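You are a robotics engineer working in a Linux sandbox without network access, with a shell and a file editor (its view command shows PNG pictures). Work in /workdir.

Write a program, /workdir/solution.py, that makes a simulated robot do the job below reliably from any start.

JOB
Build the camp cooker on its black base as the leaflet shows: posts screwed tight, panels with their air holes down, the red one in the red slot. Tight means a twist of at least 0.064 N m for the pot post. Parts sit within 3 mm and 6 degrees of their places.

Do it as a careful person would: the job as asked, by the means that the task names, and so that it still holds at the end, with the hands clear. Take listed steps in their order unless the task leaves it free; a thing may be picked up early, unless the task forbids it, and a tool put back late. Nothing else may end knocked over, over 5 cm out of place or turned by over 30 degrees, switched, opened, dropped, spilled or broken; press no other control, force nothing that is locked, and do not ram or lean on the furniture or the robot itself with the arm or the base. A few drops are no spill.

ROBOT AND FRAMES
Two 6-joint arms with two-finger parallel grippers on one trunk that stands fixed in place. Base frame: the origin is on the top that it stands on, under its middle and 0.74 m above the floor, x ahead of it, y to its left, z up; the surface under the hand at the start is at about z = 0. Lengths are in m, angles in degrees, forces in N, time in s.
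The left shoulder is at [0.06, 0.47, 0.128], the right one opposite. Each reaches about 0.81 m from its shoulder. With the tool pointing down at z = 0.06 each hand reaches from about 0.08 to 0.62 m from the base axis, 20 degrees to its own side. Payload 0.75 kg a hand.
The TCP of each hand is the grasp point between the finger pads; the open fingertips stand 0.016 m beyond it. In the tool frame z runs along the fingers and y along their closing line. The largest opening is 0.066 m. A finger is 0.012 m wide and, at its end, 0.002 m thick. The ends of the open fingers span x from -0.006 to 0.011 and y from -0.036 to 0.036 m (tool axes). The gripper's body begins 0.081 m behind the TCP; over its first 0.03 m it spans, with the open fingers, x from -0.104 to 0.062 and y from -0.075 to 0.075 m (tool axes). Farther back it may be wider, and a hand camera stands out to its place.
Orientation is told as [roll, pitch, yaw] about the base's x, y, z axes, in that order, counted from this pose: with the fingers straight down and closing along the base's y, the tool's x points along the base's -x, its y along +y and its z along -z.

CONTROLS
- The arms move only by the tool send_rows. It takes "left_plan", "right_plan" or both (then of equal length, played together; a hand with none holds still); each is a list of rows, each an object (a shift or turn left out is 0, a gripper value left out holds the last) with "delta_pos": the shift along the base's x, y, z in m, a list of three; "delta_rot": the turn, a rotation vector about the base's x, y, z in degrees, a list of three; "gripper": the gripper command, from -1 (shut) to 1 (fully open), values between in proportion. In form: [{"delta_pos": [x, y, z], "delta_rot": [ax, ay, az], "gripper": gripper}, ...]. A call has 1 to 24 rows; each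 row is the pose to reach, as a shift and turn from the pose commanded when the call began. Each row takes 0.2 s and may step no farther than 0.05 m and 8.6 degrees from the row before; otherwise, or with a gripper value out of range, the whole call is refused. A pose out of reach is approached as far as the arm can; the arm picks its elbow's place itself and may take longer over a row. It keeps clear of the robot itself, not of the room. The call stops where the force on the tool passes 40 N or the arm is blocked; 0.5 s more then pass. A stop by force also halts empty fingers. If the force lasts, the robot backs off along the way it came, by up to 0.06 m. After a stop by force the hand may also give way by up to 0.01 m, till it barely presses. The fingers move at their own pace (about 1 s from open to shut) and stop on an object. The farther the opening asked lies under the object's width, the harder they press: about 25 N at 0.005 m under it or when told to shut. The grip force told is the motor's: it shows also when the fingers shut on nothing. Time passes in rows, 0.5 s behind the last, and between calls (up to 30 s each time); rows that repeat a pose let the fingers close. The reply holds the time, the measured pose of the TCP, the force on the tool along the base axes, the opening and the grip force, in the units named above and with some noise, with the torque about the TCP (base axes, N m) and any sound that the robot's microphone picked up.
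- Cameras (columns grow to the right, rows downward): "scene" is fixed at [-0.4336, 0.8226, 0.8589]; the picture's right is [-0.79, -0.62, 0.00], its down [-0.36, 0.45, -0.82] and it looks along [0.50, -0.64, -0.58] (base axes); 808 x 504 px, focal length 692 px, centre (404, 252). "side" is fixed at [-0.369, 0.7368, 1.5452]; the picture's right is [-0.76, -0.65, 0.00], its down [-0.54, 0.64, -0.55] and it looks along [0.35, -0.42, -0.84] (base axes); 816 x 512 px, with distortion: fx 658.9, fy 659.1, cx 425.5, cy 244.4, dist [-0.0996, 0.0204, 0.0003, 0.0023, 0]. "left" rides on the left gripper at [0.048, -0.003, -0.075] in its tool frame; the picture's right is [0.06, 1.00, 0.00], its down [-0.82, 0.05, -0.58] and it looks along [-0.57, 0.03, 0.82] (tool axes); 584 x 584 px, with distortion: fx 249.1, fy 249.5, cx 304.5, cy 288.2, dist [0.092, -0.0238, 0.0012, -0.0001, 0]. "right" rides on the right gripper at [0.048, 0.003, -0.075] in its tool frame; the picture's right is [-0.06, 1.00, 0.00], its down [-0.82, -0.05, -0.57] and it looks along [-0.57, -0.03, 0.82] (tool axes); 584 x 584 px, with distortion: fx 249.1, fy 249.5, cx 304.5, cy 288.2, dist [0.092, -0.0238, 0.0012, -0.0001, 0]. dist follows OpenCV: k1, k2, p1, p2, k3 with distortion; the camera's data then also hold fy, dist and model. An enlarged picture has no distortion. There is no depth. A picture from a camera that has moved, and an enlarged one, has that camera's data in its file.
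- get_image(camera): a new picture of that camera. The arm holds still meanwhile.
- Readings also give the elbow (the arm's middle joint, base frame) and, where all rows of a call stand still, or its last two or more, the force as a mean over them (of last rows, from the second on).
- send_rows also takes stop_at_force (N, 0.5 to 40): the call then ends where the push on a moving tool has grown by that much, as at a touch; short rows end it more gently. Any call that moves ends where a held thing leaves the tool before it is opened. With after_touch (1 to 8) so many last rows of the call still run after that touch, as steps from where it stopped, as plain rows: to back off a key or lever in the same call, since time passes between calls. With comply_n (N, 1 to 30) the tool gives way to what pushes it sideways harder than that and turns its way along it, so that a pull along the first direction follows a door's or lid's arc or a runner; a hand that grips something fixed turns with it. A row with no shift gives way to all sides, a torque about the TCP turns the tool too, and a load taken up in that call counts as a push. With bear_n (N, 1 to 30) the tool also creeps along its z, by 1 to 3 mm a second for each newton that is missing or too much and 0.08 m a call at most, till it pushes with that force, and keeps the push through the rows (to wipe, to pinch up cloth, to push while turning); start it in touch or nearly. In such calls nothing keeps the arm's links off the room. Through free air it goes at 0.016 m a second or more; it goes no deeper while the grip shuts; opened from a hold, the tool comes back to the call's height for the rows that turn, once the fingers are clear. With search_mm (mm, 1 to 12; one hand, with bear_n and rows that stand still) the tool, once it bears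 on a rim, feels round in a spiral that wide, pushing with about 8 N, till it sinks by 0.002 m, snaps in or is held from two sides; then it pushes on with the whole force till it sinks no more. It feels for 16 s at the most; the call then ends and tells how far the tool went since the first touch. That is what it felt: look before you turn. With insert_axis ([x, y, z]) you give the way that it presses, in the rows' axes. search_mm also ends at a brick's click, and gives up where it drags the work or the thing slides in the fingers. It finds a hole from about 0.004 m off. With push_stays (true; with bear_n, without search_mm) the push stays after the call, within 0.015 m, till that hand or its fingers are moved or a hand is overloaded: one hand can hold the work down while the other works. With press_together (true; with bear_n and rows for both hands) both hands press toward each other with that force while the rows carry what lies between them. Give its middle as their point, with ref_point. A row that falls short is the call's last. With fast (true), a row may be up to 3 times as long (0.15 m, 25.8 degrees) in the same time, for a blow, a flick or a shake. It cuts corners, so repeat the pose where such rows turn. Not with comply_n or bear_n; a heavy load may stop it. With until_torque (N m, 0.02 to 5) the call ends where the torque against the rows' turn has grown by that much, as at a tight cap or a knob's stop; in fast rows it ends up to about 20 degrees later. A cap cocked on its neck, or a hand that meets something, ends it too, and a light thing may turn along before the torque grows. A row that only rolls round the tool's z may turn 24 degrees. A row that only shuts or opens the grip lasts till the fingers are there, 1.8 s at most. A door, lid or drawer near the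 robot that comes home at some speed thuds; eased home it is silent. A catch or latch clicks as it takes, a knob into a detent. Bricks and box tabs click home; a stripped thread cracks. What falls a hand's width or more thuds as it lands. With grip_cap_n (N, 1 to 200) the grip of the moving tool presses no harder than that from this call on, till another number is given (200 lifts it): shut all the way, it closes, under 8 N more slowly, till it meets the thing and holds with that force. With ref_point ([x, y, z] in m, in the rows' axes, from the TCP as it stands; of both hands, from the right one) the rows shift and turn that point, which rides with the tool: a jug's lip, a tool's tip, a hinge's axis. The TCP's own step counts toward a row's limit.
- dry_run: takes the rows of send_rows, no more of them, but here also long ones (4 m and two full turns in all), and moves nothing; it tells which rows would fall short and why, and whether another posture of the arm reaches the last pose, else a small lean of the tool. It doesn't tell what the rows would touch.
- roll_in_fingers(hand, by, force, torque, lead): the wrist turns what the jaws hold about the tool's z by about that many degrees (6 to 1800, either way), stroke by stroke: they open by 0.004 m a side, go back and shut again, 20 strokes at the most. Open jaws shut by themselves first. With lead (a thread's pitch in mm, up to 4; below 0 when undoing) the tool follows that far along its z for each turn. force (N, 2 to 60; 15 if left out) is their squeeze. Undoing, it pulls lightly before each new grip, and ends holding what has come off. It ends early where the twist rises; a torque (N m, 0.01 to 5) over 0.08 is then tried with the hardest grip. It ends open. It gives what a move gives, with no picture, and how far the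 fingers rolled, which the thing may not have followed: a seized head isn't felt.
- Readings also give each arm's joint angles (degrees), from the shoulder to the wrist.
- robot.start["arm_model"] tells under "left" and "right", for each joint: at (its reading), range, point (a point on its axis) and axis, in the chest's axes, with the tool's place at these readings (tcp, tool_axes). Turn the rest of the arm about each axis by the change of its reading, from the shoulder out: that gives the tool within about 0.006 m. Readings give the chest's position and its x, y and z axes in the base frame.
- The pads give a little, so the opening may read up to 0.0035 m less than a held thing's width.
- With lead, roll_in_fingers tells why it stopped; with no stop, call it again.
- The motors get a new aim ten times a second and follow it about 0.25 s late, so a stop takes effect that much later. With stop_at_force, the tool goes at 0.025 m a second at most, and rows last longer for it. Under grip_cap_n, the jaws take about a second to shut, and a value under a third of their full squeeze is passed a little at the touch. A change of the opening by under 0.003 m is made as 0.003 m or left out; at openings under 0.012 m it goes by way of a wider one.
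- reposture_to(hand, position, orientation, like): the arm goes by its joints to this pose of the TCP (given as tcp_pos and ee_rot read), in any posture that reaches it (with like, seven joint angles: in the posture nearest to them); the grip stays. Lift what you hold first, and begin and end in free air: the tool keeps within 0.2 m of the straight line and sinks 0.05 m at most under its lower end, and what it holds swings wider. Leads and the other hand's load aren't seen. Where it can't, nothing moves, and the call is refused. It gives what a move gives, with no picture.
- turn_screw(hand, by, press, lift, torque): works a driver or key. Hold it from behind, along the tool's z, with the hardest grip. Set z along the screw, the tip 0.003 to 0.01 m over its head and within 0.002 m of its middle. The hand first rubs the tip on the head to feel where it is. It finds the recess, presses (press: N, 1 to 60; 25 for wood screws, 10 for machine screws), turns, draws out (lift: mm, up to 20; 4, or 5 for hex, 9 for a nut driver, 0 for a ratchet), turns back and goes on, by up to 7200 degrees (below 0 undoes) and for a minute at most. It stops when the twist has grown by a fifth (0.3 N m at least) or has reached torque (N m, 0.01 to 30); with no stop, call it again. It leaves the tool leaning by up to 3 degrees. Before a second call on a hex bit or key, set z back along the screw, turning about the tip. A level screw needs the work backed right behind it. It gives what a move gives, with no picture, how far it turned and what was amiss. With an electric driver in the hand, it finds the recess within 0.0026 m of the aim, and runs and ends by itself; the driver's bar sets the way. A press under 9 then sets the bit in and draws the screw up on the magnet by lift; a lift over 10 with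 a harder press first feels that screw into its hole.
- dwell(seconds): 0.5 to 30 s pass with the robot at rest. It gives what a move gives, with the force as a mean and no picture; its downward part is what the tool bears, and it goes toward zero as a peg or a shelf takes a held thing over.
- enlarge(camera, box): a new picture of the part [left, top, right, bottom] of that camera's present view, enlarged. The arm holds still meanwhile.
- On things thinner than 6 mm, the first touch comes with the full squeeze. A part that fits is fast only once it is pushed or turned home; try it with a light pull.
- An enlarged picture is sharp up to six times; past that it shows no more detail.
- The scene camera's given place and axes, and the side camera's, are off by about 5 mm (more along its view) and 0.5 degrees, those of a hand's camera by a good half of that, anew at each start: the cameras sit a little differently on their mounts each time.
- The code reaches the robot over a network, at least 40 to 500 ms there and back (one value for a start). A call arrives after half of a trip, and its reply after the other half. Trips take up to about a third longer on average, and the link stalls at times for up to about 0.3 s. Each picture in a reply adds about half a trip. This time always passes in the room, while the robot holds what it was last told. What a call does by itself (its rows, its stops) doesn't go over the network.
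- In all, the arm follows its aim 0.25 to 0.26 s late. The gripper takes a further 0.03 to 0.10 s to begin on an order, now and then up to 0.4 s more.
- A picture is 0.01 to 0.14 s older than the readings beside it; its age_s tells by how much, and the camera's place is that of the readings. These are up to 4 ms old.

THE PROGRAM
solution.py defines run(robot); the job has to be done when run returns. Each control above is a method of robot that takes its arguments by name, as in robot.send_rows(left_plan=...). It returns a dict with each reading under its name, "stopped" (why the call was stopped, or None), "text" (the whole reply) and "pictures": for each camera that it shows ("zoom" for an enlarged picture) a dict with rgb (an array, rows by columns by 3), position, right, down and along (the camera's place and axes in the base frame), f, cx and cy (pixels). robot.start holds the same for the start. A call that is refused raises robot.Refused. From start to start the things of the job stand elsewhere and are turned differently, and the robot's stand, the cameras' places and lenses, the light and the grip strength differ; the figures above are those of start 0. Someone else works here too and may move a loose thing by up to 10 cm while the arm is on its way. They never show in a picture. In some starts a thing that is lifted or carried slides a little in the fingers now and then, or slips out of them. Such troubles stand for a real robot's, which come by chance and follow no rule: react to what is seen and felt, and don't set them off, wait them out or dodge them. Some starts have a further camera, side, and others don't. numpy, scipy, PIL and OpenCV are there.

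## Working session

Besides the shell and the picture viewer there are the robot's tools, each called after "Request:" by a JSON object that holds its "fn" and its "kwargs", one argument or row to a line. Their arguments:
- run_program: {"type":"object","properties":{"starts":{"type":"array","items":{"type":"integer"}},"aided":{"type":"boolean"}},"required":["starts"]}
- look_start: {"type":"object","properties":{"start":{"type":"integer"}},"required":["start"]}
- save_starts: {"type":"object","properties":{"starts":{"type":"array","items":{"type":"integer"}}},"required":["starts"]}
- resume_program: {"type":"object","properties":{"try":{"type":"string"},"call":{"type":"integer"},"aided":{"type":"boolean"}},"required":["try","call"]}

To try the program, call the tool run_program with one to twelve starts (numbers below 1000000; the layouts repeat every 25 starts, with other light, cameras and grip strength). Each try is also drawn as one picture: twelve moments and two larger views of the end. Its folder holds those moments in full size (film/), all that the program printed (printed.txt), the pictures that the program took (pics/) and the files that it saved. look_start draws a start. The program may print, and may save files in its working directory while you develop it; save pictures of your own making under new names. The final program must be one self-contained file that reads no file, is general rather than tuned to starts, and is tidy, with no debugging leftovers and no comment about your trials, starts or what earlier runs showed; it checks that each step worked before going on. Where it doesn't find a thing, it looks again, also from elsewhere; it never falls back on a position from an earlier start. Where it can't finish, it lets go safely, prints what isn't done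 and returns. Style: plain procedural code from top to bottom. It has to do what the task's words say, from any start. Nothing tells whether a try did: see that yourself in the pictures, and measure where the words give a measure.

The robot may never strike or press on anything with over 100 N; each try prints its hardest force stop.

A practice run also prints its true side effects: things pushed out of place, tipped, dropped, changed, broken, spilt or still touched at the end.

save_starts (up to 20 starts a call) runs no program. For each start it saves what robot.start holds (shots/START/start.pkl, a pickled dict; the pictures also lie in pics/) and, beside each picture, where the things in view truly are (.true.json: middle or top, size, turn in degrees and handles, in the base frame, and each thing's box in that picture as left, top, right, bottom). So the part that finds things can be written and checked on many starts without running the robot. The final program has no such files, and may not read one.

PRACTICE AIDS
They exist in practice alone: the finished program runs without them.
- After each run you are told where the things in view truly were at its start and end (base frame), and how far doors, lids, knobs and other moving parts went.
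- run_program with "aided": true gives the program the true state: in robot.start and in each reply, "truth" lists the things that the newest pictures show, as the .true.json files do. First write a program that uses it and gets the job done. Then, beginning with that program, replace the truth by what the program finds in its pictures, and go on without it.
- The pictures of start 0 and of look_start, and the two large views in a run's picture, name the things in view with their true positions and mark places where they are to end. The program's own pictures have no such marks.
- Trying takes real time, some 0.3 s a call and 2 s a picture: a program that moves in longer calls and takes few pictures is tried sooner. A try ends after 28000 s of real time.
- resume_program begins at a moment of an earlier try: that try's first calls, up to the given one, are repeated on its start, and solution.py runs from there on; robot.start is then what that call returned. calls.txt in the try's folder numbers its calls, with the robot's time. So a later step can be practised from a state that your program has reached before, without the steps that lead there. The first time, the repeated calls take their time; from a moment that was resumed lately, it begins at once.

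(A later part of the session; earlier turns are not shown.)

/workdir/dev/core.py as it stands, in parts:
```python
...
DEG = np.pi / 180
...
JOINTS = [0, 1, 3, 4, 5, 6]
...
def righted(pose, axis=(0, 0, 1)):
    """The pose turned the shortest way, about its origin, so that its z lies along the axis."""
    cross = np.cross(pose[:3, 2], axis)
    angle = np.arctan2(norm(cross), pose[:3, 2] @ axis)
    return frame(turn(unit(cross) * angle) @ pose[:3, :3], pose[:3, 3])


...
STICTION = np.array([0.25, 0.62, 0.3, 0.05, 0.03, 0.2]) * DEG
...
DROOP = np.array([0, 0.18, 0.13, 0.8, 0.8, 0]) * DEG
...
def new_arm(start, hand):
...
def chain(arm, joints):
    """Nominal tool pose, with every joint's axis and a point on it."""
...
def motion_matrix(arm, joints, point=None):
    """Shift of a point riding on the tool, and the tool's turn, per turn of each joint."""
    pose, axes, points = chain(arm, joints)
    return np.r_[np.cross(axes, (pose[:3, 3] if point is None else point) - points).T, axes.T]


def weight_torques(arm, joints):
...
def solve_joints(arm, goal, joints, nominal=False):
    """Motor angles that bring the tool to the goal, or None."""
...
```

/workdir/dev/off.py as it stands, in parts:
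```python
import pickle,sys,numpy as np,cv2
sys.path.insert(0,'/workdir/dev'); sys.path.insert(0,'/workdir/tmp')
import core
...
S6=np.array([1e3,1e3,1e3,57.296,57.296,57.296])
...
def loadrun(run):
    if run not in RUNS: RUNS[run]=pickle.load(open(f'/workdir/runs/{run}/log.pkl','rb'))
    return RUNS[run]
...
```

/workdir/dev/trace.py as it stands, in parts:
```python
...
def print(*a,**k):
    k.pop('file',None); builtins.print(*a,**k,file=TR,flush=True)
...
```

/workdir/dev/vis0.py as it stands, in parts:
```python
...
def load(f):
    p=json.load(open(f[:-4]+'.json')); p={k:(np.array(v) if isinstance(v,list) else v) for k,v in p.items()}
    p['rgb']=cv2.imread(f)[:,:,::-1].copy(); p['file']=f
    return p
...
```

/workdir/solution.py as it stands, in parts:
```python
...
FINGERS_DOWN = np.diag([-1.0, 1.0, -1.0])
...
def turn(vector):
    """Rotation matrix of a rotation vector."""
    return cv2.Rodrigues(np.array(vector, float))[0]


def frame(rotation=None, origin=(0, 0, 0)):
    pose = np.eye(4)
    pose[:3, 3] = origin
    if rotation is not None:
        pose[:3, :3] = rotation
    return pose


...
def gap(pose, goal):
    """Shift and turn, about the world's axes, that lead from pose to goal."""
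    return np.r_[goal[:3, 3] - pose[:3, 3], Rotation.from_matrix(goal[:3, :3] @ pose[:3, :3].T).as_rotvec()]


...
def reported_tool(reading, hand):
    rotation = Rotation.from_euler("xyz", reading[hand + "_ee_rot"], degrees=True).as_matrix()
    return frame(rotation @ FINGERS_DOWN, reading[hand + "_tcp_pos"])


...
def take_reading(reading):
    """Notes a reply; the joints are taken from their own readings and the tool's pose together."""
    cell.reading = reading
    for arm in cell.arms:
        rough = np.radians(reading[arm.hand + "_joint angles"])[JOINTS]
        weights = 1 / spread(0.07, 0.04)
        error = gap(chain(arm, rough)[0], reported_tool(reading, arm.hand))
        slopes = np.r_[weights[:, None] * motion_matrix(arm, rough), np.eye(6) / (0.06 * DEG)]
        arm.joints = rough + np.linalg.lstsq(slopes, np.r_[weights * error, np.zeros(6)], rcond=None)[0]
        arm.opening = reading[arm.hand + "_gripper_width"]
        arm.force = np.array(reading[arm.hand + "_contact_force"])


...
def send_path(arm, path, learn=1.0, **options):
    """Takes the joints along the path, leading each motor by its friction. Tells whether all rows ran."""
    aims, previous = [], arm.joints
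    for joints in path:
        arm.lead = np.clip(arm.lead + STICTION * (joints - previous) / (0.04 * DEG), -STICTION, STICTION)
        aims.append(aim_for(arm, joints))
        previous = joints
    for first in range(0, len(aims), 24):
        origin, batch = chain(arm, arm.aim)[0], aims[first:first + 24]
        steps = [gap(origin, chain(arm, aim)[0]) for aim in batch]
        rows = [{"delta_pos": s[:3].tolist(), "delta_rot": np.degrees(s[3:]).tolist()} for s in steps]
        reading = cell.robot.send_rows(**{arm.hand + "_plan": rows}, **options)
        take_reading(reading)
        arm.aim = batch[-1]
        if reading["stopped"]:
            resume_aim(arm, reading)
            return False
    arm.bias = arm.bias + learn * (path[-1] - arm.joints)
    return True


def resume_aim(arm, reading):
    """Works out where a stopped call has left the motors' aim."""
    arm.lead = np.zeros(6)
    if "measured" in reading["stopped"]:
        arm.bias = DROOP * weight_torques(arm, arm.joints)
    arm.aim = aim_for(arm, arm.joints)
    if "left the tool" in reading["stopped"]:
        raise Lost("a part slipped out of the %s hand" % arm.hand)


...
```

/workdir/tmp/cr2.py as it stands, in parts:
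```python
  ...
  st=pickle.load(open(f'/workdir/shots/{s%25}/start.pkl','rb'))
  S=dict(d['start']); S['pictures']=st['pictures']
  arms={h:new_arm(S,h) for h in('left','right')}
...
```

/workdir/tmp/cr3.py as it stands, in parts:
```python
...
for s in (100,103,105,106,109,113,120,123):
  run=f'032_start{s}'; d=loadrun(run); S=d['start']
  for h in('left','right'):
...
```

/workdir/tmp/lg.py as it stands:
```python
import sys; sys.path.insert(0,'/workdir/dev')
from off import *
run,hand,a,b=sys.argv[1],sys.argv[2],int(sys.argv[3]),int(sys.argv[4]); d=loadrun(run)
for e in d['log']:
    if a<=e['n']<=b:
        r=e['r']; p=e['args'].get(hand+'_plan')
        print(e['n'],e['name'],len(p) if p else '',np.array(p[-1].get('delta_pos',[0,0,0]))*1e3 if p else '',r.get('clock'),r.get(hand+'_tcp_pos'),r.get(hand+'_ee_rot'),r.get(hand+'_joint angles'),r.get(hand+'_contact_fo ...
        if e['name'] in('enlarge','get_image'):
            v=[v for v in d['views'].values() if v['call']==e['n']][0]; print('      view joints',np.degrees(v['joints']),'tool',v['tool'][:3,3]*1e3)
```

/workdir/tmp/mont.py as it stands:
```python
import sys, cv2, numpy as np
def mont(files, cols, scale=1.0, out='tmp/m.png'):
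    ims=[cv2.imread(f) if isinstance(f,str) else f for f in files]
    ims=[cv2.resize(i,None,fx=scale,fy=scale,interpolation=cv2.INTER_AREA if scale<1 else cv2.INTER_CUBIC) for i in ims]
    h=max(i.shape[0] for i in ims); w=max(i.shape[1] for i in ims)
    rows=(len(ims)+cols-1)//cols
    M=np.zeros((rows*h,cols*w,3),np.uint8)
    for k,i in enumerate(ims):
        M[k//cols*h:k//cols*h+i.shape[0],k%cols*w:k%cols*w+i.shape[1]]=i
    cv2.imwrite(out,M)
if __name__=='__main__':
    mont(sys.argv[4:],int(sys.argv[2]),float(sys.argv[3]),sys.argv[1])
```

```bash
cd /workdir && grep -n -A3 "^def over_post" runs/032_start105/solution.py; cat > tmp/cmd.py <<'E'
import sys; sys.path.insert(0,'/workdir/dev')
from off import *
run,h,a,b=sys.argv[1],sys.argv[2],int(sys.argv[3]),int(sys.argv[4]); d=loadrun(run)
C=frame(FINGERS_DOWN,d['start'][h+'_tcp_pos'])
for e in d['log']:
    p=e['args'].get(h+'_plan'); r=e['r']
    if not p: continue
    row=p[-1]; C=frame(turn(np.radians(row.get('delta_rot',[0,0,0])))@C[:3,:3],C[:3,3]+row.get('delta_pos',[0,0,0]))
    T=reported_tool(r,h)
    if r['stopped'] and 'measured' in r['stopped']: C=T.copy()
    if a<=e['n']<=b and 'gripper' not in row:
        g=gap(C,T)*S6; print(e['n'],len(p),'reached-commanded',g,'in tool axes',T[:3,:3].T@g[3:],'joints',r[h+'_joint angles'],(r['stopped'] or '')[:40])
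E
python3 tmp/cmd.py 032_start105 right 130 230
```

```text
1364:def over_post(arm, part, roll):
1365-    grip = screwing_grip(arm, part, roll)
1366-    return within_reach(arm, shift(z=0.048) @ grip, apply(shift(z=0.048) @ grip, PAD), elbow=24)
1367-
133 17 reached-commanded [ 3.95 -1.82  5.02 -0.31  0.42 -0.03] in tool axes [-0.2   0.49  0.03] joints [58.7, 29.9, 0.0, 64.8, 0.0, 85.8, 0.1] 
136 2 reached-commanded [ 3.55 -1.32 -9.49 -1.54  1.01  0.39] in tool axes [-0.07  1.84 -0.39] joints [59.1, 29.4, 0.0, 66.0, 0.1, 85.2, 0.1] 
137 16 reached-commanded [-2.31 -0.29  5.02 -0.31  0.39  0.59] in tool axes [-0.17  0.47 -0.59] joints [59.2, 30.5, 0.0, 72.0, 0.2, 77.8, 0.0] 
139 8 reached-commanded [-3.44 -0.39 -7.36 -2.16  1.13  0.68] in tool axes [-1.17 -2.14 -0.69] joints [59.4, 30.3, 0.0, 73.4, -0.3, 77.3, -154.7] 
141 2 reached-commanded [-2.35 -0.13 -7.99 -2.1   1.09  0.73] in tool axes [-1.14 -2.08 -0.73] joints [59.3, 30.2, 0.0, 73.6, 0.0, 76.9, -154.9] 
143 15 reached-commanded [  0.9   -1.28 -10.08  -2.05   1.03   0.7 ] in tool axes [ 0.81 -2.14 -0.69] joints [59.1, 30.0, 0.0, 74.1, 0.1, 76.4, 154.9] 
145 15 reached-commanded [-2.32 -0.35 -6.4  -1.98  0.97  0.09] in tool axes [-1.12 -1.9  -0.09] joints [59.2, 29.5, 0.0, 74.1, 0.0, 76.7, -154.2] 
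148 15 reached-commanded [ 0.81 -2.21 -6.33 -2.08  0.87  0.51] in tool axes [ 0.65 -2.16 -0.51] joints [59.0, 29.6, 0.0, 74.2, 0.0, 76.6, 154.8] 
150 15 reached-commanded [-2.61 -0.79 -6.95 -2.06  0.99  0.11] in tool axes [-1.16 -1.97 -0.1 ] joints [59.2, 29.5, 0.0, 74.4, 0.0, 76.5, -154.6] 
153 15 reached-commanded [ 0.64 -3.22 -7.58 -2.11  1.03  1.17] in tool axes [ 0.83 -2.2  -1.17] joints [59.0, 29.7, 0.0, 74.3, 0.1, 76.5, 153.9] 
155 15 reached-commanded [-3.08 -0.1  -7.3  -2.16  1.05 -0.03] in tool axes [-1.22 -2.07  0.04] joints [59.3, 29.8, 0.0, 73.9, 0.1, 76.8, -154.4] 
157 2 reached-commanded [-3.04 -0.81 -7.32 -2.32  1.22  0.73] in tool axes [-1.23 -2.33 -0.72] joints [59.2, 29.8, 0.0, 74.0, 0.2, 76.9, -155.4] 
159 15 reached-commanded [ 0.44 -2.55 -7.95 -1.92  0.93  1.08] in tool axes [ 0.74 -2.   -1.08] joints [59.0, 29.4, 0.0, 74.7, 0.1, 75.9, 154.3] 
161 15 reached-commanded [-2.98 -0.82 -7.27 -2.01  1.04 -0.02] in tool axes [-1.1  -1.98  0.03] joints [59.2, 29.4, 0.0, 74.5, 0.1, 76.2, -154.3] 
164 15 reached-commanded [0. 0. 0. 0. 0. 0.] in tool axes [0. 0. 0.] joints [58.8, 30.1, 0.0, 73.5, 0.3, 76.4, 58.9] stopped in row 11 (right hand): the torq
166 4 reached-commanded [ 0.99 -1.47 -0.05 -0.51  1.8   0.11] in tool axes [-1.75  0.68 -0.12] joints [58.8, 31.5, 0.0, 71.0, 1.3, 79.4, -26.1] 
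168 2 reached-commanded [ 2.75 -0.29 -2.75 -0.74  2.04  0.71] in tool axes [-1.95  0.94 -0.71] joints [58.8, 31.5, 0.0, 70.9, 0.9, 78.6, -26.0] 
169 2 reached-commanded [ 3.22  0.27 -5.68 -0.95  1.96  0.98] in tool axes [-1.85  1.15 -1.  ] joints [59.2, 31.1, 0.0, 72.2, 0.2, 77.8, -25.3] 
171 11 reached-commanded [-0.6   2.64 -8.36 -0.49  1.01  1.39] in tool axes [-0.17  1.11 -1.39] joints [59.1, 30.3, 0.0, 73.6, -0.3, 75.9, 25.2] 
173 9 reached-commanded [ 2.52  0.77 -3.14 -2.78  0.83  0.16] in tool axes [-1.88 -2.2  -0.22] joints [59.6, 30.3, 0.0, 72.7, -1.8, 78.6, -153.2] 
175 2 reached-commanded [ 1.45  0.75 -6.04 -3.12  0.8   0.81] in tool axes [-2.14 -2.39 -0.84] joints [59.6, 30.2, 0.0, 73.5, -1.0, 77.5, -154.3] 
176 2 reached-commanded [-1.5   2.89 -5.95 -3.14  0.92  1.06] in tool axes [-2.1  -2.51 -1.06] joints [59.6, 29.8, 0.0, 73.9, -0.2, 77.2, -154.6] 
178 15 reached-commanded [0. 0. 0. 0. 0. 0.] in tool axes [0. 0. 0.] joints [59.4, 29.7, 0.0, 74.0, 0.2, 77.3, -148.5] stopped in row 2 (right hand): the torqu
180 6 reached-commanded [-2.93 -1.19  1.55 -2.73  0.13  1.1 ] in tool axes [ 0.19  2.73 -1.08] joints [59.7, 32.6, 0.0, 69.6, -1.1, 80.9, -24.7] 
182 2 reached-commanded [-1.46  1.92 -5.83 -3.53  0.35  0.91] in tool axes [ 0.02  3.55 -0.9 ] joints [59.6, 32.0, 0.0, 70.3, -0.8, 79.6, -24.7] 
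183 2 reached-commanded [-1.54  2.22 -5.99 -3.35  0.44  0.96] in tool axes [-0.06  3.39 -0.93] joints [59.1, 30.8, 0.0, 72.3, -0.1, 78.4, -24.8] 
185 10 reached-commanded [-3.17  2.54 -3.86 -2.87  1.79  1.79] in tool axes [ 1.42  3.12 -1.71] joints [58.5, 31.1, 0.0, 71.7, 1.5, 78.7, 23.8] 
187 11 reached-commanded [  2.74  -0.17 -10.22  -3.45   2.26   0.11] in tool axes [ 1.56  3.82 -0.01] joints [58.2, 30.1, 0.0, 64.3, 1.5, 87.0, 23.5] 
191 10 reached-commanded [-6.15  1.4  -2.34 -3.32  1.83 -0.82] in tool axes [0.51 3.77 0.78] joints [55.6, 55.4, 0.0, 15.2, -0.4, 107.7, 1.7] 
194 2 reached-commanded [ -4.01   0.92 -12.84  -4.07   1.98  -0.81] in tool axes [0.73 4.47 0.79] joints [55.1, 46.0, 0.0, 38.6, -0.1, 94.5, 0.1] 
195 13 reached-commanded [-0.88 -3.35 -3.5  -3.5   1.82 -1.06] in tool axes [0.49 3.9  1.09] joints [55.1, 51.3, 0.0, 35.0, 0.4, 94.2, -0.2] 
197 8 reached-commanded [ -5.04   0.42 -12.92  -0.25  -0.15  -1.17] in tool axes [-0.36  0.04  1.15] joints [55.3, 42.5, 0.0, 51.9, 0.1, 81.6, -154.3] 
199 2 reached-commanded [-7.1  -1.75 -2.05  0.52 -0.89 -0.55] in tool axes [-0.02  1.04  0.53] joints [55.3, 43.9, 0.0, 48.8, 0.1, 85.2, -155.1] 
200 2 reached-commanded [-7.33 -1.24 -1.2   0.35 -0.73  0.05] in tool axes [-0.06  0.81 -0.07] joints [55.3, 47.8, 0.0, 41.7, 0.0, 88.1, -155.1] 
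202 15 reached-commanded [  2.37  -1.14 -11.58   1.41   0.71  -0.54] in tool axes [0.92 1.28 0.56] joints [54.1, 49.3, 0.0, 39.1, 2.0, 89.7, 154.1] 
204 15 reached-commanded [ -4.12  -0.6  -14.1   -0.53  -0.37  -1.17] in tool axes [-0.66  0.06  1.16] joints [55.1, 49.3, 0.0, 39.5, -0.1, 90.2, -154.2] 
206 2 reached-commanded [ -4.05  -1.07 -14.64  -0.33  -0.58  -0.99] in tool axes [-0.58  0.35  0.99] joints [55.1, 48.5, 0.0, 40.8, 0.2, 90.2, -154.9] 
207 2 reached-commanded [-2.33 -4.17 -4.24  0.25 -0.71 -1.05] in tool axes [-0.15  0.75  1.04] joints [55.2, 48.5, 0.0, 40.1, 0.2, 91.1, -155.1] 
209 15 reached-commanded [  7.7  -13.54 -13.05  -0.94   1.85  -1.34] in tool axes [ 1.67 -1.21  1.36] joints [53.1, 50.0, 0.0, 37.5, 1.6, 94.4, 153.6] 
211 15 reached-commanded [ -4.98  -2.52 -13.47  -0.7   -0.32  -1.32] in tool axes [-0.75 -0.07  1.33] joints [55.1, 48.7, 0.0, 40.1, 0.0, 91.6, -154.3] 
213 2 reached-commanded [ -0.51  -6.17 -12.89  -0.71  -0.15  -1.36] in tool axes [-0.67 -0.22  1.37] joints [55.1, 48.6, 0.0, 40.0, 0.2, 91.8, -155.1] 
215 15 reached-commanded [  9.   -16.39 -12.82  -0.95   1.97  -2.01] in tool axes [ 1.79 -1.22  2.03] joints [53.0, 49.7, 0.0, 38.2, 1.7, 94.0, 153.9] 
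217 15 reached-commanded [ -1.59  -2.47 -13.64  -0.72  -0.3   -1.69] in tool axes [-0.76 -0.1   1.7 ] joints [55.1, 49.6, 0.0, 38.6, 0.0, 92.3, -154.3] 
219 2 reached-commanded [  4.59  -4.99 -14.11  -0.47  -0.56  -1.77] in tool axes [-0.69  0.25  1.77] joints [55.0, 49.3, 0.0, 39.1, 0.0, 91.7, -155.1] 
220 2 reached-commanded [  5.39  -5.69 -15.08  -0.55  -0.44  -1.27] in tool axes [-0.68  0.1   1.28] joints [55.1, 48.9, 0.0, 39.9, 0.1, 91.8, -155.1] 
222 15 reached-commanded [ 13.6  -17.06 -16.53  -1.13   1.69  -2.21] in tool axes [ 1.49 -1.33  2.23] joints [53.1, 49.1, 0.0, 39.5, 1.5, 93.5, 154.0] 
224 15 reached-commanded [ -9.89  -1.87 -13.64  -1.36   0.38  -0.77] in tool axes [-0.95 -1.03  0.79] joints [56.1, 48.1, 0.0, 40.9, 0.3, 92.6, -154.4] 
226 2 reached-commanded [-14.43  -0.7   -3.48  -0.64   0.26  -0.15] in tool axes [-0.42 -0.56  0.16] joints [56.0, 48.2, 0.0, 40.6, 0.4, 92.2, -154.9] 
227 2 reached-commanded [-22.1    2.83  -1.75  -0.75   0.54   0.74] in tool axes [-0.38 -0.85 -0.73] joints [56.0, 48.2, 0.0, 40.5, 0.4, 92.1, -154.8] 
```

```bash
cd /workdir && python3 tmp/lg.py 032_start105 right 161 187 | grep -v "view joints\|enlarge" | cut -c1-210; python3 tmp/cmd.py 032_start100 right 85 190 | cut -c1-150
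```

```text
161 send_rows 15 [ 1.62 -0.93  0.02] 334.3 [0.3104, -0.049, 0.088] [0.0, -0.2, -146.6] [59.2, 29.4, 0.0, 74.5, 0.1, 76.2, -154.3] [1.8, 3.2, 0.0] 0.03 None
163 send_rows 3 [0. 0. 0.] 336.4 [0.3103, -0.049, 0.0881] [-0.1, -0.2, -146.0] [59.2, 29.4, 0.0, 74.6, 0.1, 76.1, -154.9] [0.8, 4.0, 1.1] 0.0142 None
164 send_rows 15 [-1.52  1.35 -0.28] 341.0 [0.3151, -0.0477, 0.0875] [0.1, 0.2, -0.2] [58.8, 30.1, 0.0, 73.5, 0.3, 76.4, 58.9] [0.2, -0.1, -0.1] 0.0142 stopped in row 11 (right hand): the torque grew by the amo
165 send_rows 3 [0. 0. 0.] 342.6 [0.3158, -0.048, 0.0875] [0.1, 0.0, 0.2] [58.8, 30.1, 0.0, 73.5, 0.1, 76.4, 58.6] [0.5, 0.7, 0.5] 0.03 None
166 send_rows 4 [-4.09  4.07  1.15] 344.2 [0.312, -0.0451, 0.0886] [2.0, 1.0, 84.6] [58.8, 31.5, 0.0, 71.0, 1.3, 79.4, -26.1] [-1.2, -0.7, -0.9] 0.03 None
168 send_rows 2 [1.14 0.42 3.1 ] 345.8 [0.3149, -0.0435, 0.089] [1.2, 0.5, 84.5] [58.8, 31.5, 0.0, 70.9, 0.9, 78.6, -26.0] [1.2, 3.4, 0.8] 0.03 None
169 send_rows 2 [-3.26 -2.17 -0.87] 346.9 [0.3121, -0.0451, 0.0852] [0.7, 0.9, 84.4] [59.2, 31.1, 0.0, 72.2, 0.2, 77.8, -25.3] [2.5, 3.0, 0.1] 0.03 None
170 send_rows 3 [0. 0. 0.] 348.5 [0.3126, -0.045, 0.0853] [0.6, 0.8, 84.3] [59.2, 31.1, 0.0, 72.2, 0.2, 77.7, -25.2] [2.7, 2.7, -0.1] 0.0142 None
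171 send_rows 11 [ 6.72 -3.07  2.88] 352.7 [0.315, -0.0458, 0.0854] [-0.2, -0.4, 33.9] [59.1, 30.3, 0.0, 73.6, -0.3, 75.9, 25.2] [1.3, 3.8, -3.3] 0.0142 None
172 send_rows 3 [0. 0. 0.] 354.9 [0.3147, -0.0457, 0.0854] [-0.1, -0.4, 33.9] [59.1, 30.3, 0.0, 73.6, -0.3, 75.9, 25.3] [0.9, 0.3, 0.6] 0.03 None
173 send_rows 9 [-5.12 -3.43 -0.32] 357.6 [0.313, -0.0511, 0.0903] [2.2, -0.7, -146.9] [59.6, 30.3, 0.0, 72.7, -1.8, 78.6, -153.2] [0.7, 3.5, -0.5] 0.03 None
175 send_rows 2 [-1.23  1.52 -1.21] 359.4 [0.3107, -0.0496, 0.0862] [1.4, -0.7, -145.9] [59.6, 30.2, 0.0, 73.5, -1.0, 77.5, -154.3] [1.3, 2.5, -1.1] 0.03 None
176 send_rows 2 [ 0.44 -1.04  1.61] 360.6 [0.3082, -0.0485, 0.0879] [0.6, -0.7, -145.8] [59.6, 29.8, 0.0, 73.9, -0.2, 77.2, -154.6] [2.6, 3.7, 0.4] 0.03 None
177 send_rows 3 [0. 0. 0.] 362.3 [0.309, -0.0496, 0.0882] [0.5, -0.9, -145.8] [59.4, 29.8, 0.0, 74.0, -0.1, 77.3, -154.9] [0.4, 3.6, -0.4] 0.0142 None
178 send_rows 15 [ 0.9  -0.3  -0.18] 363.5 [0.3082, -0.0495, 0.0882] [0.4, -1.0, -152.3] [59.4, 29.7, 0.0, 74.0, 0.2, 77.3, -148.5] [-0.9, -1.9, 1.2] 0.0142 stopped in row 2 (right hand): the torque grew by the
179 send_rows 3 [0. 0. 0.] 365.2 [0.3092, -0.0498, 0.0881] [0.6, -0.9, -152.0] [59.4, 29.7, 0.0, 74.0, 0.0, 77.3, -148.7] [-0.7, -1.3, 0.3] 0.03 None
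180 send_rows 6 [ 7.53  5.49 -4.15] 367.3 [0.3128, -0.0452, 0.0856] [0.3, 3.3, 84.6] [59.7, 32.6, 0.0, 69.6, -1.1, 80.9, -24.7] [-1.6, -3.2, -0.9] 0.03 None
182 send_rows 2 [-0.47 -1.41  9.48] 368.9 [0.3138, -0.0435, 0.0877] [0.1, 2.0, 84.4] [59.6, 32.0, 0.0, 70.3, -0.8, 79.6, -24.7] [2.2, 2.8, 0.1] 0.03 None
183 send_rows 2 [-1.22 -4.79  0.46] 370.1 [0.3125, -0.048, 0.088] [0.5, 1.3, 84.0] [59.1, 30.8, 0.0, 72.3, -0.1, 78.4, -24.8] [1.3, 3.4, 0.4] 0.03 None
184 send_rows 3 [0. 0. 0.] 371.6 [0.3124, -0.0481, 0.0878] [0.6, 1.1, 83.9] [59.1, 30.7, 0.0, 72.5, 0.0, 78.2, -24.8] [1.8, 3.1, -0.9] 0.0139 None
185 send_rows 10 [ 2.53  0.67 -2.33] 376.4 [0.3134, -0.047, 0.0878] [0.7, 1.9, 34.4] [58.5, 31.1, 0.0, 71.7, 1.5, 78.7, 23.8] [1.0, 1.5, -0.3] 0.0139 None
186 send_rows 3 [0. 0. 0.] 378.0 [0.3144, -0.0472, 0.0874] [0.6, 1.8, 33.9] [58.4, 31.1, 0.0, 71.9, 1.4, 78.4, 24.2] [2.5, 3.5, 0.8] 0.03 None
187 send_rows 11 [-2.01  4.22 53.26] 380.9 [0.3173, -0.0455, 0.1347] [0.8, 1.8, 34.6] [58.2, 30.1, 0.0, 64.3, 1.5, 87.0, 23.5] [0.7, -0.3, -1.4] 0.03 None
85 6 reached-commanded [-2.58 -0.62  4.   -0.84  0.64  0.58] in tool axes [-0.31  1.05 -0.5 ] joints [55.3, 12.6, 0.0, 102.2, 3.2, 48.6, -7.3] 
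87 2 reached-commanded [ -5.38  -3.82 -11.61  -2.36   1.4    0.73] in tool axes [-0.27  2.75 -0.64] joints [55.3, 12.6, 0.0, 102.2, 3.2, 48.5, -7.3] 
89 10 reached-commanded [ -3.79  -2.59 -11.06  -2.28   1.53   0.85] in tool axes [-0.44  2.75 -0.7 ] joints [55.0, 9.5, 0.0, 97.2, 3.2, 56.8, -7.1] 
92 15 reached-commanded [-2.23  1.98 -0.36 -0.52  1.26  0.6 ] in tool axes [-0.21  1.35 -0.59] joints [23.9, -19.0, 0.0, 111.0, 0.7, 86.6, -7.0] 
137 15 reached-commanded [ 0.94 -1.72  5.52 -0.29  0.31 -0.05] in tool axes [-0.09  0.42  0.06] joints [55.9, 20.0, 0.0, 80.3, 0.9, 79.0, -0.2] 
140 2 reached-commanded [ 1.33 -2.06 -4.57 -1.62  1.14  0.15] in tool axes [-0.03  1.98 -0.13] joints [56.2, 20.0, 0.0, 80.4, 0.6, 79.1, 0.1] 
141 17 reached-commanded [ 1.17 -1.97  4.25 -0.4   0.46 -0.09] in tool axes [-0.15  0.59  0.1 ] joints [56.2, 22.4, 0.0, 86.3, 0.9, 70.3, -0.3] 
143 8 reached-commanded [-2.17 -0.26 -6.93 -1.71  0.96  0.13] in tool axes [-0.98 -1.7  -0.12] joints [56.6, 21.4, 0.0, 88.0, 0.3, 69.8, -154.3] 
146 15 reached-commanded [ 1.25 -3.94 -7.94 -1.92  1.2   0.81] in tool axes [ 0.92 -2.08 -0.78] joints [56.0, 21.3, 0.0, 88.4, 0.7, 69.8, 154.1] 
148 15 reached-commanded [-2.92 -0.98 -6.24 -1.51  0.82  0.5 ] in tool axes [-0.86 -1.49 -0.48] joints [56.5, 20.9, 0.0, 88.6, 0.6, 69.4, -154.9] 
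151 15 reached-commanded [ 1.02 -4.06 -7.15 -1.78  1.08  0.68] in tool axes [ 0.81 -1.93 -0.65] joints [55.9, 21.1, 0.0, 88.5, 0.8, 69.9, 154.3] 
153 15 reached-commanded [-2.04  0.6  -6.55 -1.72  0.92 -0.13] in tool axes [-1.02 -1.66  0.15] joints [56.5, 21.3, 0.0, 87.9, 0.6, 70.1, -154.2] 
155 2 reached-commanded [-2.48  0.63 -6.57 -1.84  1.14  0.57] in tool axes [-0.97 -1.94 -0.54] joints [56.4, 21.3, 0.0, 88.0, 0.8, 70.1, -155.2] 
157 15 reached-commanded [ 1.81 -2.12 -6.97 -1.57  0.97  0.85] in tool axes [ 0.74 -1.7  -0.82] joints [55.9, 20.9, 0.0, 88.7, 0.8, 69.4, 154.2] 
159 15 reached-commanded [-3.05 -0.66 -5.87 -1.52  0.96 -0.16] in tool axes [-0.83 -1.59  0.18] joints [56.4, 20.5, 0.0, 89.1, 0.8, 69.4, -154.2] 
161 2 reached-commanded [-5.11 -3.88  1.13 -0.97  0.6   0.31] in tool axes [-0.52 -1.02 -0.3 ] joints [56.4, 20.5, 0.0, 89.0, 0.7, 69.5, -155.0] 
162 2 reached-commanded [-4.72 -4.46  0.2  -1.39  0.56  0.76] in tool axes [-0.9  -1.21 -0.74] joints [56.4, 21.3, 0.0, 88.2, 0.6, 69.9, -154.9] 
164 15 reached-commanded [ 0.44 -4.42 -8.15 -1.95  1.3   0.79] in tool axes [ 1.01 -2.13 -0.75] joints [55.9, 21.4, 0.0, 88.1, 1.1, 69.8, 154.0] 
166 15 reached-commanded [-2.43  0.44 -5.66 -1.57  1.    0.18] in tool axes [-0.84 -1.67 -0.15] joints [56.4, 21.4, 0.0, 87.6, 0.8, 70.0, -154.7] 
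168 2 reached-commanded [-1.39  0.42 -5.76 -1.79  0.81  0.87] in tool axes [-1.1  -1.63 -0.86] joints [56.4, 21.4, 0.0, 87.8, 0.5, 69.9, -155.0] 
169 2 reached-commanded [-1.57 -0.49 -5.68 -1.56  0.55  0.99] in tool axes [-1.04 -1.3  -0.98] joints [56.4, 20.7, 0.0, 88.9, 0.6, 69.3, -154.9] 
171 15 reached-commanded [0. 0. 0. 0. 0. 0.] in tool axes [0. 0. 0.] joints [55.4, 21.6, 0.0, 87.5, 1.0, 69.9, 73.9] stopped in row 13 (right hand): t
173 5 reached-commanded [ 3.52 -2.74 -0.38 -0.74  1.58 -0.04] in tool axes [-1.45  0.97  0.06] joints [55.7, 22.9, 0.0, 85.5, 1.6, 72.5, -26.3] 
175 2 reached-commanded [ 3.61 -0.28 -5.   -0.98  2.24  0.9 ] in tool axes [-2.09  1.32 -0.84] joints [56.0, 22.9, 0.0, 85.5, 1.7, 71.6, -26.3] 
176 2 reached-commanded [ 3.06 -0.22 -4.1  -0.87  1.92  0.95] in tool axes [-1.78  1.16 -0.91] joints [56.4, 21.8, 0.0, 87.1, 1.0, 70.7, -25.2] 
178 11 reached-commanded [ 2.3   2.25 -1.35 -0.08  0.68  1.67] in tool axes [-0.33  0.66 -1.65] joints [56.1, 21.6, 0.0, 87.4, 0.3, 69.3, 24.8] 
180 11 reached-commanded [ -0.64  -1.32 -10.89  -1.13   1.62   1.1 ] in tool axes [ 0.11  1.99 -1.07] joints [56.1, 19.4, 0.0, 82.2, 0.4, 77.3, 25.0] 
184 10 reached-commanded [-0.44  3.78 -1.94 -0.21  1.24  0.83] in tool axes [-0.86  0.94 -0.8 ] joints [52.6, 37.2, 0.0, 51.1, 0.9, 90.8, 0.7] 
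187 2 reached-commanded [ -2.14   3.82 -10.8   -1.05   1.95   0.96] in tool axes [-0.91  2.04 -0.93] joints [52.4, 36.7, 0.0, 53.6, 0.7, 89.5, 0.0] 
188 16 reached-commanded [-0.2   2.91  2.51  0.32  1.22  1.1 ] in tool axes [-1.18  0.51 -1.07] joints [52.0, 37.1, 0.0, 61.0, 1.1, 80.8, -0.7] 
190 8 reached-commanded [  1.94   0.   -10.32  -2.78   1.29  -0.14] in tool axes [-1.94 -2.38  0.08] joints [52.8, 37.1, 0.0, 61.7, -1.2, 81.6, -153.1
```

```bash
cd /workdir && cat > tmp/cmd2.py <<'E'
import sys; sys.path.insert(0,'/workdir/dev')
from off import *
import re
def go(run,h,mode):
    d=loadrun(run); st=pickle.load(open(f'/workdir/shots/0/start.pkl','rb')); S=dict(d['start']); S['pictures']=st['pictures']; arm=new_arm(S,h)
    C=chain(arm,arm.aim)[0]; segs=[[]]
    for e in d['log']:
        p=e['args'].get(h+'_plan'); r=e['r']
        if not p or 'gripper' in p[-1]: continue
        at=lambda row: frame(turn(np.radians(row.get('delta_rot',[0,0,0])))@C[:3,:3],C[:3,3]+row.get('delta_pos',[0,0,0]))
        T=reported_tool(r,h)
        if r['stopped']:
            k=int(re.search(r'row (\d+)',r['stopped']).group(1)); K=at(p[k-1])
            C=T.copy() if mode==0 else righted(T,K[:3,2]) if mode==1 else frame(righted(T,K[:3,2])[:3,:3],K[:3,3])
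            segs.append([]); continue
        C=at(p[-1])
        q=solve_joints(arm,T,np.radians(r[h+'_joint angles'])[JOINTS],nominal=True); a=solve_joints(arm,C,q,nominal=True)
        if q is not None and a is not None and e['n']<420: segs[-1].append((a-q+DROOP*weight_torques(arm,q))/DEG)
    return segs
for s in (100,103,106,113,123):
  for h in ('right','left'):
    for mode in (0,1,2):
        print(s,h,mode,' | '.join(f'{len(g)} {np.mean(g,0)[1:5]} sd {np.std(g,0)[3:5]}' for g in go(f'032_start{s}',h,mode) if len(g)>8))
E
python3 tmp/cmd2.py
```

```text
100 right 0 46 [-0.13 -0.27  0.02  0.44] sd [0.15 0.31] | 24 [-0.91  3.05  0.27 -2.55] sd [0.94 0.98] | 23 [-0.57  3.32  0.26 -3.  ] sd [1.11 1.25] | 66 [ 0.97  1.66 -0.84 -1.5 ] sd [0.64 1.37]
100 right 1 46 [-0.13 -0.27  0.02  0.44] sd [0.15 0.31] | 24 [-0.64  2.55 -0.17 -1.98] sd [0.59 0.39] | 23 [ 0.01  2.31 -0.21 -1.75] sd [1.22 1.85] | 66 [-0.71  4.25  0.22 -5.08] sd [1.05 1.87]
100 right 2 46 [-0.13 -0.27  0.02  0.44] sd [0.15 0.31] | 24 [-1.24  0.3  -0.2   0.88] sd [0.59 0.38] | 23 [-1.12 -1.38 -0.25  3.05] sd [1.2  1.81] | 66 [-3.15  1.05  0.27  0.54] sd [0.92 2.45]
100 left 0 55 [-0.11 -0.16 -0.14  0.36] sd [0.16 0.41]
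100 left 1 55 [-0.11 -0.16 -0.14  0.36] sd [0.16 0.41]
100 left 2 55 [-0.11 -0.16 -0.14  0.36] sd [0.16 0.41]
103 right 0 37 [-0.23  0.05 -0.    0.17] sd [0.12 0.27] | 26 [-1.02  3.16  0.34 -2.65] sd [0.98 0.95] | 21 [-0.82  3.5   0.37 -2.91] sd [1.43 1.17] | 84 [-0.34  3.58 -0.87 -3.76] sd [0.38 0.98]
103 right 1 37 [-0.23  0.05 -0.    0.17] sd [0.12 0.27] | 26 [-0.64  2.47 -0.16 -1.89] sd [0.51 0.49] | 21 [-0.46  2.87 -0.1  -2.17] sd [1.01 1.74] | 84 [-0.24  3.09  2.31 -3.54] sd [0.82 1.61]
103 right 2 37 [-0.23  0.05 -0.    0.17] sd [0.12 0.27] | 26 [-1.4   0.61 -0.18  0.73] sd [0.5  0.42] | 21 [-1.77  0.04 -0.11  1.95] sd [1.01 1.67] | 84 [-2.93  0.78  2.36  1.49] sd [0.92 1.42]
103 left 0 38 [-0.02 -0.2  -0.11  0.5 ] sd [0.19 0.23]
103 left 1 38 [-0.02 -0.2  -0.11  0.5 ] sd [0.19 0.23]
103 left 2 38 [-0.02 -0.2  -0.11  0.5 ] sd [0.19 0.23]
106 right 0 45 [-0.07 -0.12 -0.06  0.3 ] sd [0.3 0.3] | 26 [-0.81  3.06  0.36 -2.59] sd [1.03 1.1 ] | 24 [-0.81  3.66  0.45 -3.25] sd [1.48 1.29] | 81 [ 0.11  2.89 -0.98 -2.79] sd [0.44 0.91]
106 right 1 45 [-0.07 -0.12 -0.06  0.3 ] sd [0.3 0.3] | 26 [-0.51  2.53 -0.03 -1.98] sd [0.21 0.25] | 24 [-0.36  2.86  0.07 -2.28] sd [0.33 1.38] | 81 [-0.94  4.43  0.81 -4.8 ] sd [1.16 0.92]
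106 right 2 45 [-0.07 -0.12 -0.06  0.3 ] sd [0.3 0.3] | 26 [-1.41  0.9  -0.05  0.54] sd [0.2  0.26] | 24 [-2.14  0.83  0.05  1.52] sd [0.34 1.34] | 81 [-4.3   3.71  0.93 -0.7 ] sd [1.15 1.05]
106 left 0 34 [-0.05 -0.1  -0.04  0.31] sd [0.21 0.34]
106 left 1 34 [-0.05 -0.1  -0.04  0.31] sd [0.21 0.34]
106 left 2 34 [-0.05 -0.1  -0.04  0.31] sd [0.21 0.34]
numpy/linalg/_linalg.py:2431: RuntimeWarning: invalid value encountered in det
  r = _umath_linalg.det(a, signature=signature)
Traceback (most recent call last):
  File "/workdir/tmp/cmd2.py", line 23, in <module>
    print(s,h,mode,' | '.join(f'{len(g)} {np.mean(g,0)[1:5]} sd {np.std(g,0)[3:5]}' for g in go(f'032_start{s}',h,mode) if len(g)>8))
                                                                                             ~~^^^^^^^^^^^^^^^^^^^^^^^^
  File "/workdir/tmp/cmd2.py", line 17, in go
    q=solve_joints(arm,T,np.radians(r[h+'_joint angles'])[JOINTS],nominal=True); a=solve_joints(arm,C,q,nominal=True)
                                                                                   ~~~~~~~~~~~~^^^^^^^^^^^^^^^^^^^^^^
  File "/workdir/dev/core.py", line 196, in solve_joints
    error = gap(chain(arm, joints)[0] if nominal else true_tool(arm, joints), goal)
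  File "/workdir/dev/core.py", line 68, in gap
    return np.r_[goal[:3, 3] - pose[:3, 3], Rotation.from_matrix(goal[:3, :3] @ pose[:3, :3].T).as_rotvec()]
                                            ~~~~~~~~~~~~~~~~~~~~^^^^^^^^^^^^^^^^^^^^^^^^^^^^^^^
  File "scipy/spatial/transform/_rotation.pyx", line 1159, in scipy.spatial.transform._rotation.Rotation.from_matrix
numpy.linalg.LinAlgError: SVD did not converge
```

```bash
cd /workdir && cat > tmp/cmd3.py <<'E'
import sys; sys.path.insert(0,'/workdir/dev')
from off import *
import re
def go(run,h):
    d=loadrun(run); st=pickle.load(open(f'/workdir/shots/0/start.pkl','rb')); S=dict(d['start']); S['pictures']=st['pictures']; arm=new_arm(S,h)
    C=chain(arm,arm.aim)[0]; segs=[dict(items=[])]
    for e in d['log']:
        p=e['args'].get(h+'_plan'); r=e['r']
        if not p or 'gripper' in p[-1] or e['n']>450: continue
        at=lambda row: frame(turn(np.radians(row.get('delta_rot',[0,0,0])))@C[:3,:3],C[:3,3]+row.get('delta_pos',[0,0,0]))
        T=reported_tool(r,h); q=solve_joints(arm,T,np.radians(r[h+'_joint angles'])[JOINTS],nominal=True)
        if r['stopped']:
            k=int(re.search(r'row (\d+)',r['stopped']).group(1)); segs.append(dict(T=T,q=q,K=at(p[k-1]),items=[],why=r['stopped'][:60],n=e['n'])); C=T.copy(); continue
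        C=at(p[-1]); segs[-1]['items'].append((C,q))
    def fit(items,off):
        A=[];B=[]
        for C,q in items:
            Jm=motion_matrix(arm,q); g=gap(C,chain(arm,q-DROOP*weight_torques(arm,q)+off)[0]); W=np.diag(1/(STICTION+0.15*DEG))@inv(Jm)
            M=np.eye(6); M[3:,3:]=C[:3,:3]; A.append(W@M); B.append(W@g)
        A=np.concatenate(A);B=np.concatenate(B); x=np.linalg.lstsq(A,B,rcond=None)[0]; return x,(B-A@x).std()
    x,sd=fit(segs[0]['items'],0); print(run,h,'initial',x*S6,f'{sd:.2f}')
    for s in segs[1:]:
        if len(s['items'])<8: continue
        x,sd=fit(s['items'],0); T=s['T']; real=frame(T[:3,:3]@turn(x[3:]),T[:3,3]+x[:3])
        a=solve_joints(arm,real,s['q'],nominal=True)
        print('  stop',s['n'],len(s['items']),'real-measured',gap(T,real)*S6,'row-measured',gap(T,s['K'])*S6,'joints',(a-s['q'])/DEG,'droop',-DROOP*weight_torques(arm,s['q'])/DEG,f'{sd:.2f}')
for s in (100,103,106,113,120,123): go(f'032_start{s}','right')
E
python3 tmp/cmd3.py
```

```text
032_start100 right initial [ 0.25  0.4  -2.37 -0.04 -0.05 -0.39] 1.10
  stop 171 24 real-measured [ 3.66  2.34  8.42  0.91 -0.73  0.72] row-measured [ -2.98   1.97  16.82   1.57   0.65 -39.6 ] joints [-0.19 -0.51 -0.87 -0.06  0.23 -0.88] droop [-0.   -1.24 -0.46  0.01 -0.01  0.  ] 1.03
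  stop 220 23 real-measured [ 2.47  2.4  11.28  1.25 -0.79  0.75] row-measured [ -3.76   0.33  12.39   1.74   1.32 -32.31] joints [-0.13 -0.79 -0.74  0.21  0.09 -0.91] droop [-0.   -1.47 -0.48  0.01 -0.03  0.  ] 1.14
  stop 268 71 real-measured [ 1.43  2.53 12.78  1.24 -0.68  0.86] row-measured [ -0.98  -0.88   3.54   0.51   1.64 -31.58] joints [-0.03 -0.92 -0.82  0.07  0.36 -0.89] droop [-0.   -1.44 -0.48  0.02 -0.03  0.  ] 1.05
032_start103 right initial [ 0.55  0.36 -1.24 -0.04 -0.08 -0.14] 1.08
  stop 166 26 real-measured [ 3.22  2.64  8.53  1.11 -0.59  0.58] row-measured [ -1.18  -0.49  16.27  -1.15  -0.4  -44.68] joints [-0.2  -0.55 -0.85  0.16  0.21 -0.83] droop [-0.   -1.25 -0.46  0.03  0.02 -0.  ] 0.95
  stop 217 21 real-measured [ 2.91  3.02 11.26  1.45 -0.93  0.35] row-measured [ -2.68  -0.12  10.18  -0.13   0.49 -24.55] joints [-0.12 -0.79 -0.77  0.24 -0.11 -0.51] droop [-0.   -1.48 -0.48  0.04  0.01 -0.  ] 1.12
  stop 263 99 real-measured [-0.    3.45 12.38  1.43 -0.41  1.47] row-measured [ -4.21   0.96   7.53  -1.17   0.52 -29.75] joints [ 0.05 -0.84 -0.91  0.4   0.45 -1.45] droop [-0.   -1.45 -0.48  0.05  0.01 -0.  ] 1.06
032_start106 right initial [ 0.13  0.16 -1.95 -0.26  0.02 -0.44] 0.93
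  stop 166 26 real-measured [ 2.89  2.37  8.24  1.14 -0.71  1.02] row-measured [ -2.53  -0.11  16.24   0.53   0.52 -44.81] joints [-0.17 -0.67 -0.58  0.09 -0.05 -1.22] droop [-0.   -1.24 -0.46  0.01 -0.   -0.  ] 1.01
  stop 217 24 real-measured [ 2.99  2.67 11.85  1.55 -0.97  0.57] row-measured [ -4.29  -1.01  10.17   0.78   1.68 -41.49] joints [-0.17 -0.95 -0.57  0.27 -0.26 -0.79] droop [-0.   -1.47 -0.48  0.02 -0.02 -0.  ] 1.09
  stop 266 99 real-measured [ 1.55  2.25 12.56  1.19 -0.46  0.67] row-measured [ -1.7   -3.78   6.53  -0.95   2.29 -44.36] joints [-0.12 -0.84 -0.95  0.25  0.57 -0.8 ] droop [-0.   -1.44 -0.48  0.03 -0.02 -0.  ] 0.97
032_start113 right initial [ 0.35  0.56 -2.58 -0.17 -0.1  -0.41] 0.88
  stop 238 30 real-measured [ 2.84  1.84 10.45  1.17 -0.67  0.55] row-measured [ -1.87  -2.77  19.91   3.09  -0.36 -45.54] joints [-0.19 -0.86 -0.58  0.04  0.07 -0.75] droop [-0.   -1.38 -0.47 -0.02 -0.01  0.  ] 1.07Traceback (most recent call last):
  File "/workdir/tmp/cmd3.py", line 27, in <module>
    for s in (100,103,106,113,120,123): go(f'032_start{s}','right')
                                        ~~^^^^^^^^^^^^^^^^^^^^^^^^^
  File "/workdir/tmp/cmd3.py", line 24, in go
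    x,sd=fit(s['items'],0); T=s['T']; real=frame(T[:3,:3]@turn(x[3:]),T[:3,3]+x[:3])
         ~~~^^^^^^^^^^^^^^
  File "/workdir/tmp/cmd3.py", line 18, in fit
    Jm=motion_matrix(arm,q); g=gap(C,chain(arm,q-DROOP*weight_torques(arm,q)+off)[0]); W=np.diag(1/(STICTION+0.15*DEG))@inv(Jm)
  File "/workdir/dev/core.py", line 164, in motion_matrix
    pose, axes, points = chain(arm, joints)
                         ~~~~~^^^^^^^^^^^^^
  File "/workdir/dev/core.py", line 154, in chain
    for axis, point, angle in zip(arm.axes, arm.points, joints - arm.zero):
                                                        ~~~~~~~^~~~~~~~~~
TypeError: unsupported operand type(s) for -: 'NoneType' and 'float'
```

```bash
cd /workdir && grep -h " take \|STOPPED\|plan_wedge" runs/032_start120/trace.txt | cut -c1-150 | tail -12; grep -h " take tall" runs/032_start1{03,06,13,23}/trace.txt | cut -c1-130; tail -42 runs/032_start120/trace.txt | head -30 | cut -c1-170
```

```text
 take post c90 t208 left cost 1.8 at [264.3 160.4 9.5] grip [0.0 0.0 56.0] lean 22
 take post c109 t245 left cost 0.1 at [262.9 215.8 9.4] grip [0.0 0.0 56.0] lean 0
 take pan c277 t593 right cost 14.4 at [186.5 -189.8 3.2] grip [33.0 0.0 11.5] lean 0
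 take pan c287 t615 right cost 14.4 at [190.2 -192.3 7.4] grip [33.0 0.0 11.5] lean 0
 take stove c307 t650 right cost 11.2 at [447.3 -237.9 10.8] grip [0.0 0.0 23.0] lean 18
 take cover c330 t691 right cost 13.4 at [464.4 -100.9 8.0] grip [0.0 0.0 11.0] lean 0
 take ring c368 t766 right cost 0.4 at [239.9 -356.9 9.4] grip [25.9 44.9 13.5] lean 0
 take tall panel c392 t811 left cost 2.9 at [398.9 163.3 9.0] grip [0.0 0.0 77.0] lean 0
 take tall panel c416 t859 right cost 18.3 at [298.0 23.2 19.0] grip [0.0 0.0 77.0] lean 0
 plan_wedge c460 t931 right cost 6.3 pad [-20.0 0.0 83.0] axis [29.8 3.0] room [9.0 9.5]
 take tall panel c493 t978 left cost 6.7 at [397.8 208.1 9.0] grip [0.0 0.0 77.0] lean 30
STOPPED at 11 tall panel at -120 degrees c511 t1020 Trouble('the left hand cannot reach [ 0.29 -0.11  0.12]')
 take tall panel c460 t725 left cost 2.9 at [403.1 160.0 9.0] grip [0.0 0.0 77.0] lean 0
 take tall panel c481 t762 right cost 9.9 at [298.4 19.4 19.2] grip [0.0 0.0 77.0] lean 10
 take tall panel c521 t818 left cost 7.7 at [402.5 204.9 9.0] grip [0.0 0.0 77.0] lean 30
 take tall panel c559 t884 left cost 5.0 at [401.7 250.0 9.0] grip [0.0 0.0 77.0] lean 30
 take tall panel c603 t947 left cost 4.2 at [401.0 295.1 9.0] grip [0.0 0.0 77.0] lean 10
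 take tall panel c654 t1021 left cost 2.7 at [399.7 344.8 9.0] grip [0.0 0.0 77.0] lean 0
 take tall panel c691 t1014 left cost 2.8 at [397.7 158.6 9.0] grip [0.0 0.0 77.0] lean 0
 take tall panel c714 t1052 right cost 6.4 at [290.0 16.2 18.9] grip [0.0 0.0 77.0] lean 10
 take tall panel c747 t1100 left cost 8.0 at [396.6 248.7 9.0] grip [0.0 0.0 77.0] lean 30
 take tall panel c788 t1169 left cost 4.9 at [395.8 293.8 9.0] grip [0.0 0.0 77.0] lean 30
 take tall panel c831 t1232 left cost 4.3 at [395.2 338.9 9.0] grip [0.0 0.0 77.0] lean 10
 take tall panel c893 t1313 left cost 2.7 at [396.8 208.1 9.0] grip [0.0 0.0 77.0] lean 0
 take tall panel c516 t1072 left cost 4.6 at [389.0 208.5 9.0] grip [0.0 0.0 77.0] lean 20
 take tall panel c538 t1117 right cost 4.5 at [289.0 -69.1 19.1] grip [0.0 0.0 77.0] lean 0
 take tall panel c586 t1206 left cost 4.5 at [387.9 252.7 9.0] grip [0.0 0.0 77.0] lean 20
 take tall panel c621 t1277 left cost 4.1 at [387.3 297.7 9.0] grip [0.0 0.0 77.0] lean 20
 take tall panel c662 t1360 left cost 2.7 at [386.2 342.6 9.0] grip [0.0 0.0 77.0] lean 0
 take tall panel c370 t757 left cost 2.9 at [410.3 146.6 9.0] grip [0.0 0.0 77.0] lean 0
 take tall panel c395 t806 right cost 28.6 at [306.2 10.3 19.4] grip [0.0 0.0 77.0] lean 0
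 take tall panel c433 t874 left cost 9.0 at [411.3 191.5 9.0] grip [0.0 0.0 77.0] lean 30
 take tall panel c472 t954 left cost 8.5 at [411.6 236.4 9.0] grip [0.0 0.0 77.0] lean 30
 take tall panel c511 t1027 left cost 4.4 at [412.1 281.5 9.0] grip [0.0 0.0 77.0] lean 10
 take tall panel c566 t1123 left cost 2.6 at [412.7 331.2 9.0] grip [0.0 0.0 77.0] lean 0
## checkpoint 11 at call 493 clock 977.6
== tall panel at -120 degrees c493 t978
 take tall panel c493 t978 left cost 6.7 at [397.8 208.1 9.0] grip [0.0 0.0 77.0] lean 30
   grip   c495 t984 22 -> 21.9 0.1N
      fit239 c497 v[159] tall panel share 1.00 n 82 at [398.07 203.35   9.2 ] tilt 6.3 d [ 0.3  -4.8   0.2  -6.33 -0.17  0.13]
   creep  c498 t992 off [-0.7 -1.4 -1.3 -0.0 0.1 -0.1] z 91.6 F [0.3 -0.7 0.0]
   settle c500 t994 off [-0.8 -0.3 -1.4 -0.0 0.3 -0.2] z 91.5 F [2.3 -1.5 -0.8]
   grip   c501 t996 0 -> 1.1 32.8N
   creep  c502 t999 off [-0.1 1.1 -0.6 -0.2 0.1 0.1] z 122.3 F [0.7 -0.2 -1.9]
      fit240 c503 v[160] tall panel share 1.00 n 84 at [399.42 213.28  39.79] tilt 1.1 d [ 0.93  1.33  0.25  0.44 -1.08  0.01]
 put c503 t999 [-39.0 -67.5 10.0]
      fit241 c507 v[161] base share 0.82 n 62 at [337.96 -43.41   9.01] tilt 0.1 d [-0.18 -0.18 -0.2   0.01  0.06  0.16]
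      fit242 c508 v[162] tall panel share 0.79 n 66 at [ 304.08 -113.08   53.27] tilt 2.7 d [ 1.47 -0.77  0.1  -0.84 -1.48 -0.  ]
      fit243 c508 v[162] tall panel share 1.00 n 84 at [ 305.81 -114.02   50.63] tilt 3.4 d [ 3.2  -1.71 -2.54 -1.13 -2.07 -0.04]
   creep  c509 t1018 off [0.3 -0.1 -1.0 0.3 -0.1 -0.1] z 120.7 F [-0.4 0.6 -0.5]
   settle c509 t1018 off [0.5 0.3 -1.0 0.3 -0.1 -0.1] z 120.7 F [-0.4 0.6 -0.5]
   creep  c510 t1020 off [1.7 -0.4 7.3 -0.5 -0.4 -0.2] z 116.9 F [0.6 -3.2 4.3]
   off_seat beside 2.4 above 12.3 tilt 0.6
      fit244 c511 v[163] tall panel share 0.26 n 20 at [ 302.7  -113.35   31.34] tilt 0.6 d [-0.15 -0.35  0.03  0.03 -0.02 -0.01]
      fit245 c511 v[163] tall panel share 0.47 n 36 at [ 302.7  -115.35   31.45] tilt 2.0 d [-0.16 -2.35  0.13 -1.41 -0.22  0.04]
      fit246 c511 v[163] tall panel share 0.56 n 38 at [ 317.84 -123.84   34.45] tilt 12.4 d [ 14.99 -10.84   3.13  -6.76  -9.64   0.18]
   off_seat beside 19.9 above 15.3 tilt 12.4
the left hand cannot reach [ 0.29 -0.11  0.12]
STOPPED at 11 tall panel at -120 degrees c511 t1020 Trouble('the left hand cannot reach [ 0.29 -0.11  0.12]')
Traceback (most recent call last):
  File "solution.py", line 1646, in body
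    print('==',STEPS[k][0],now()); STEPS[k][1](*STEPS[k][2:]); k+=1; checkpoint('%02d'%k,k=k)
                                   ~~~~~~~~~~~^^^^^^^^^^^^^^^
  File "solution.py", line 1466, in fit_part
    put(plan, part)
```

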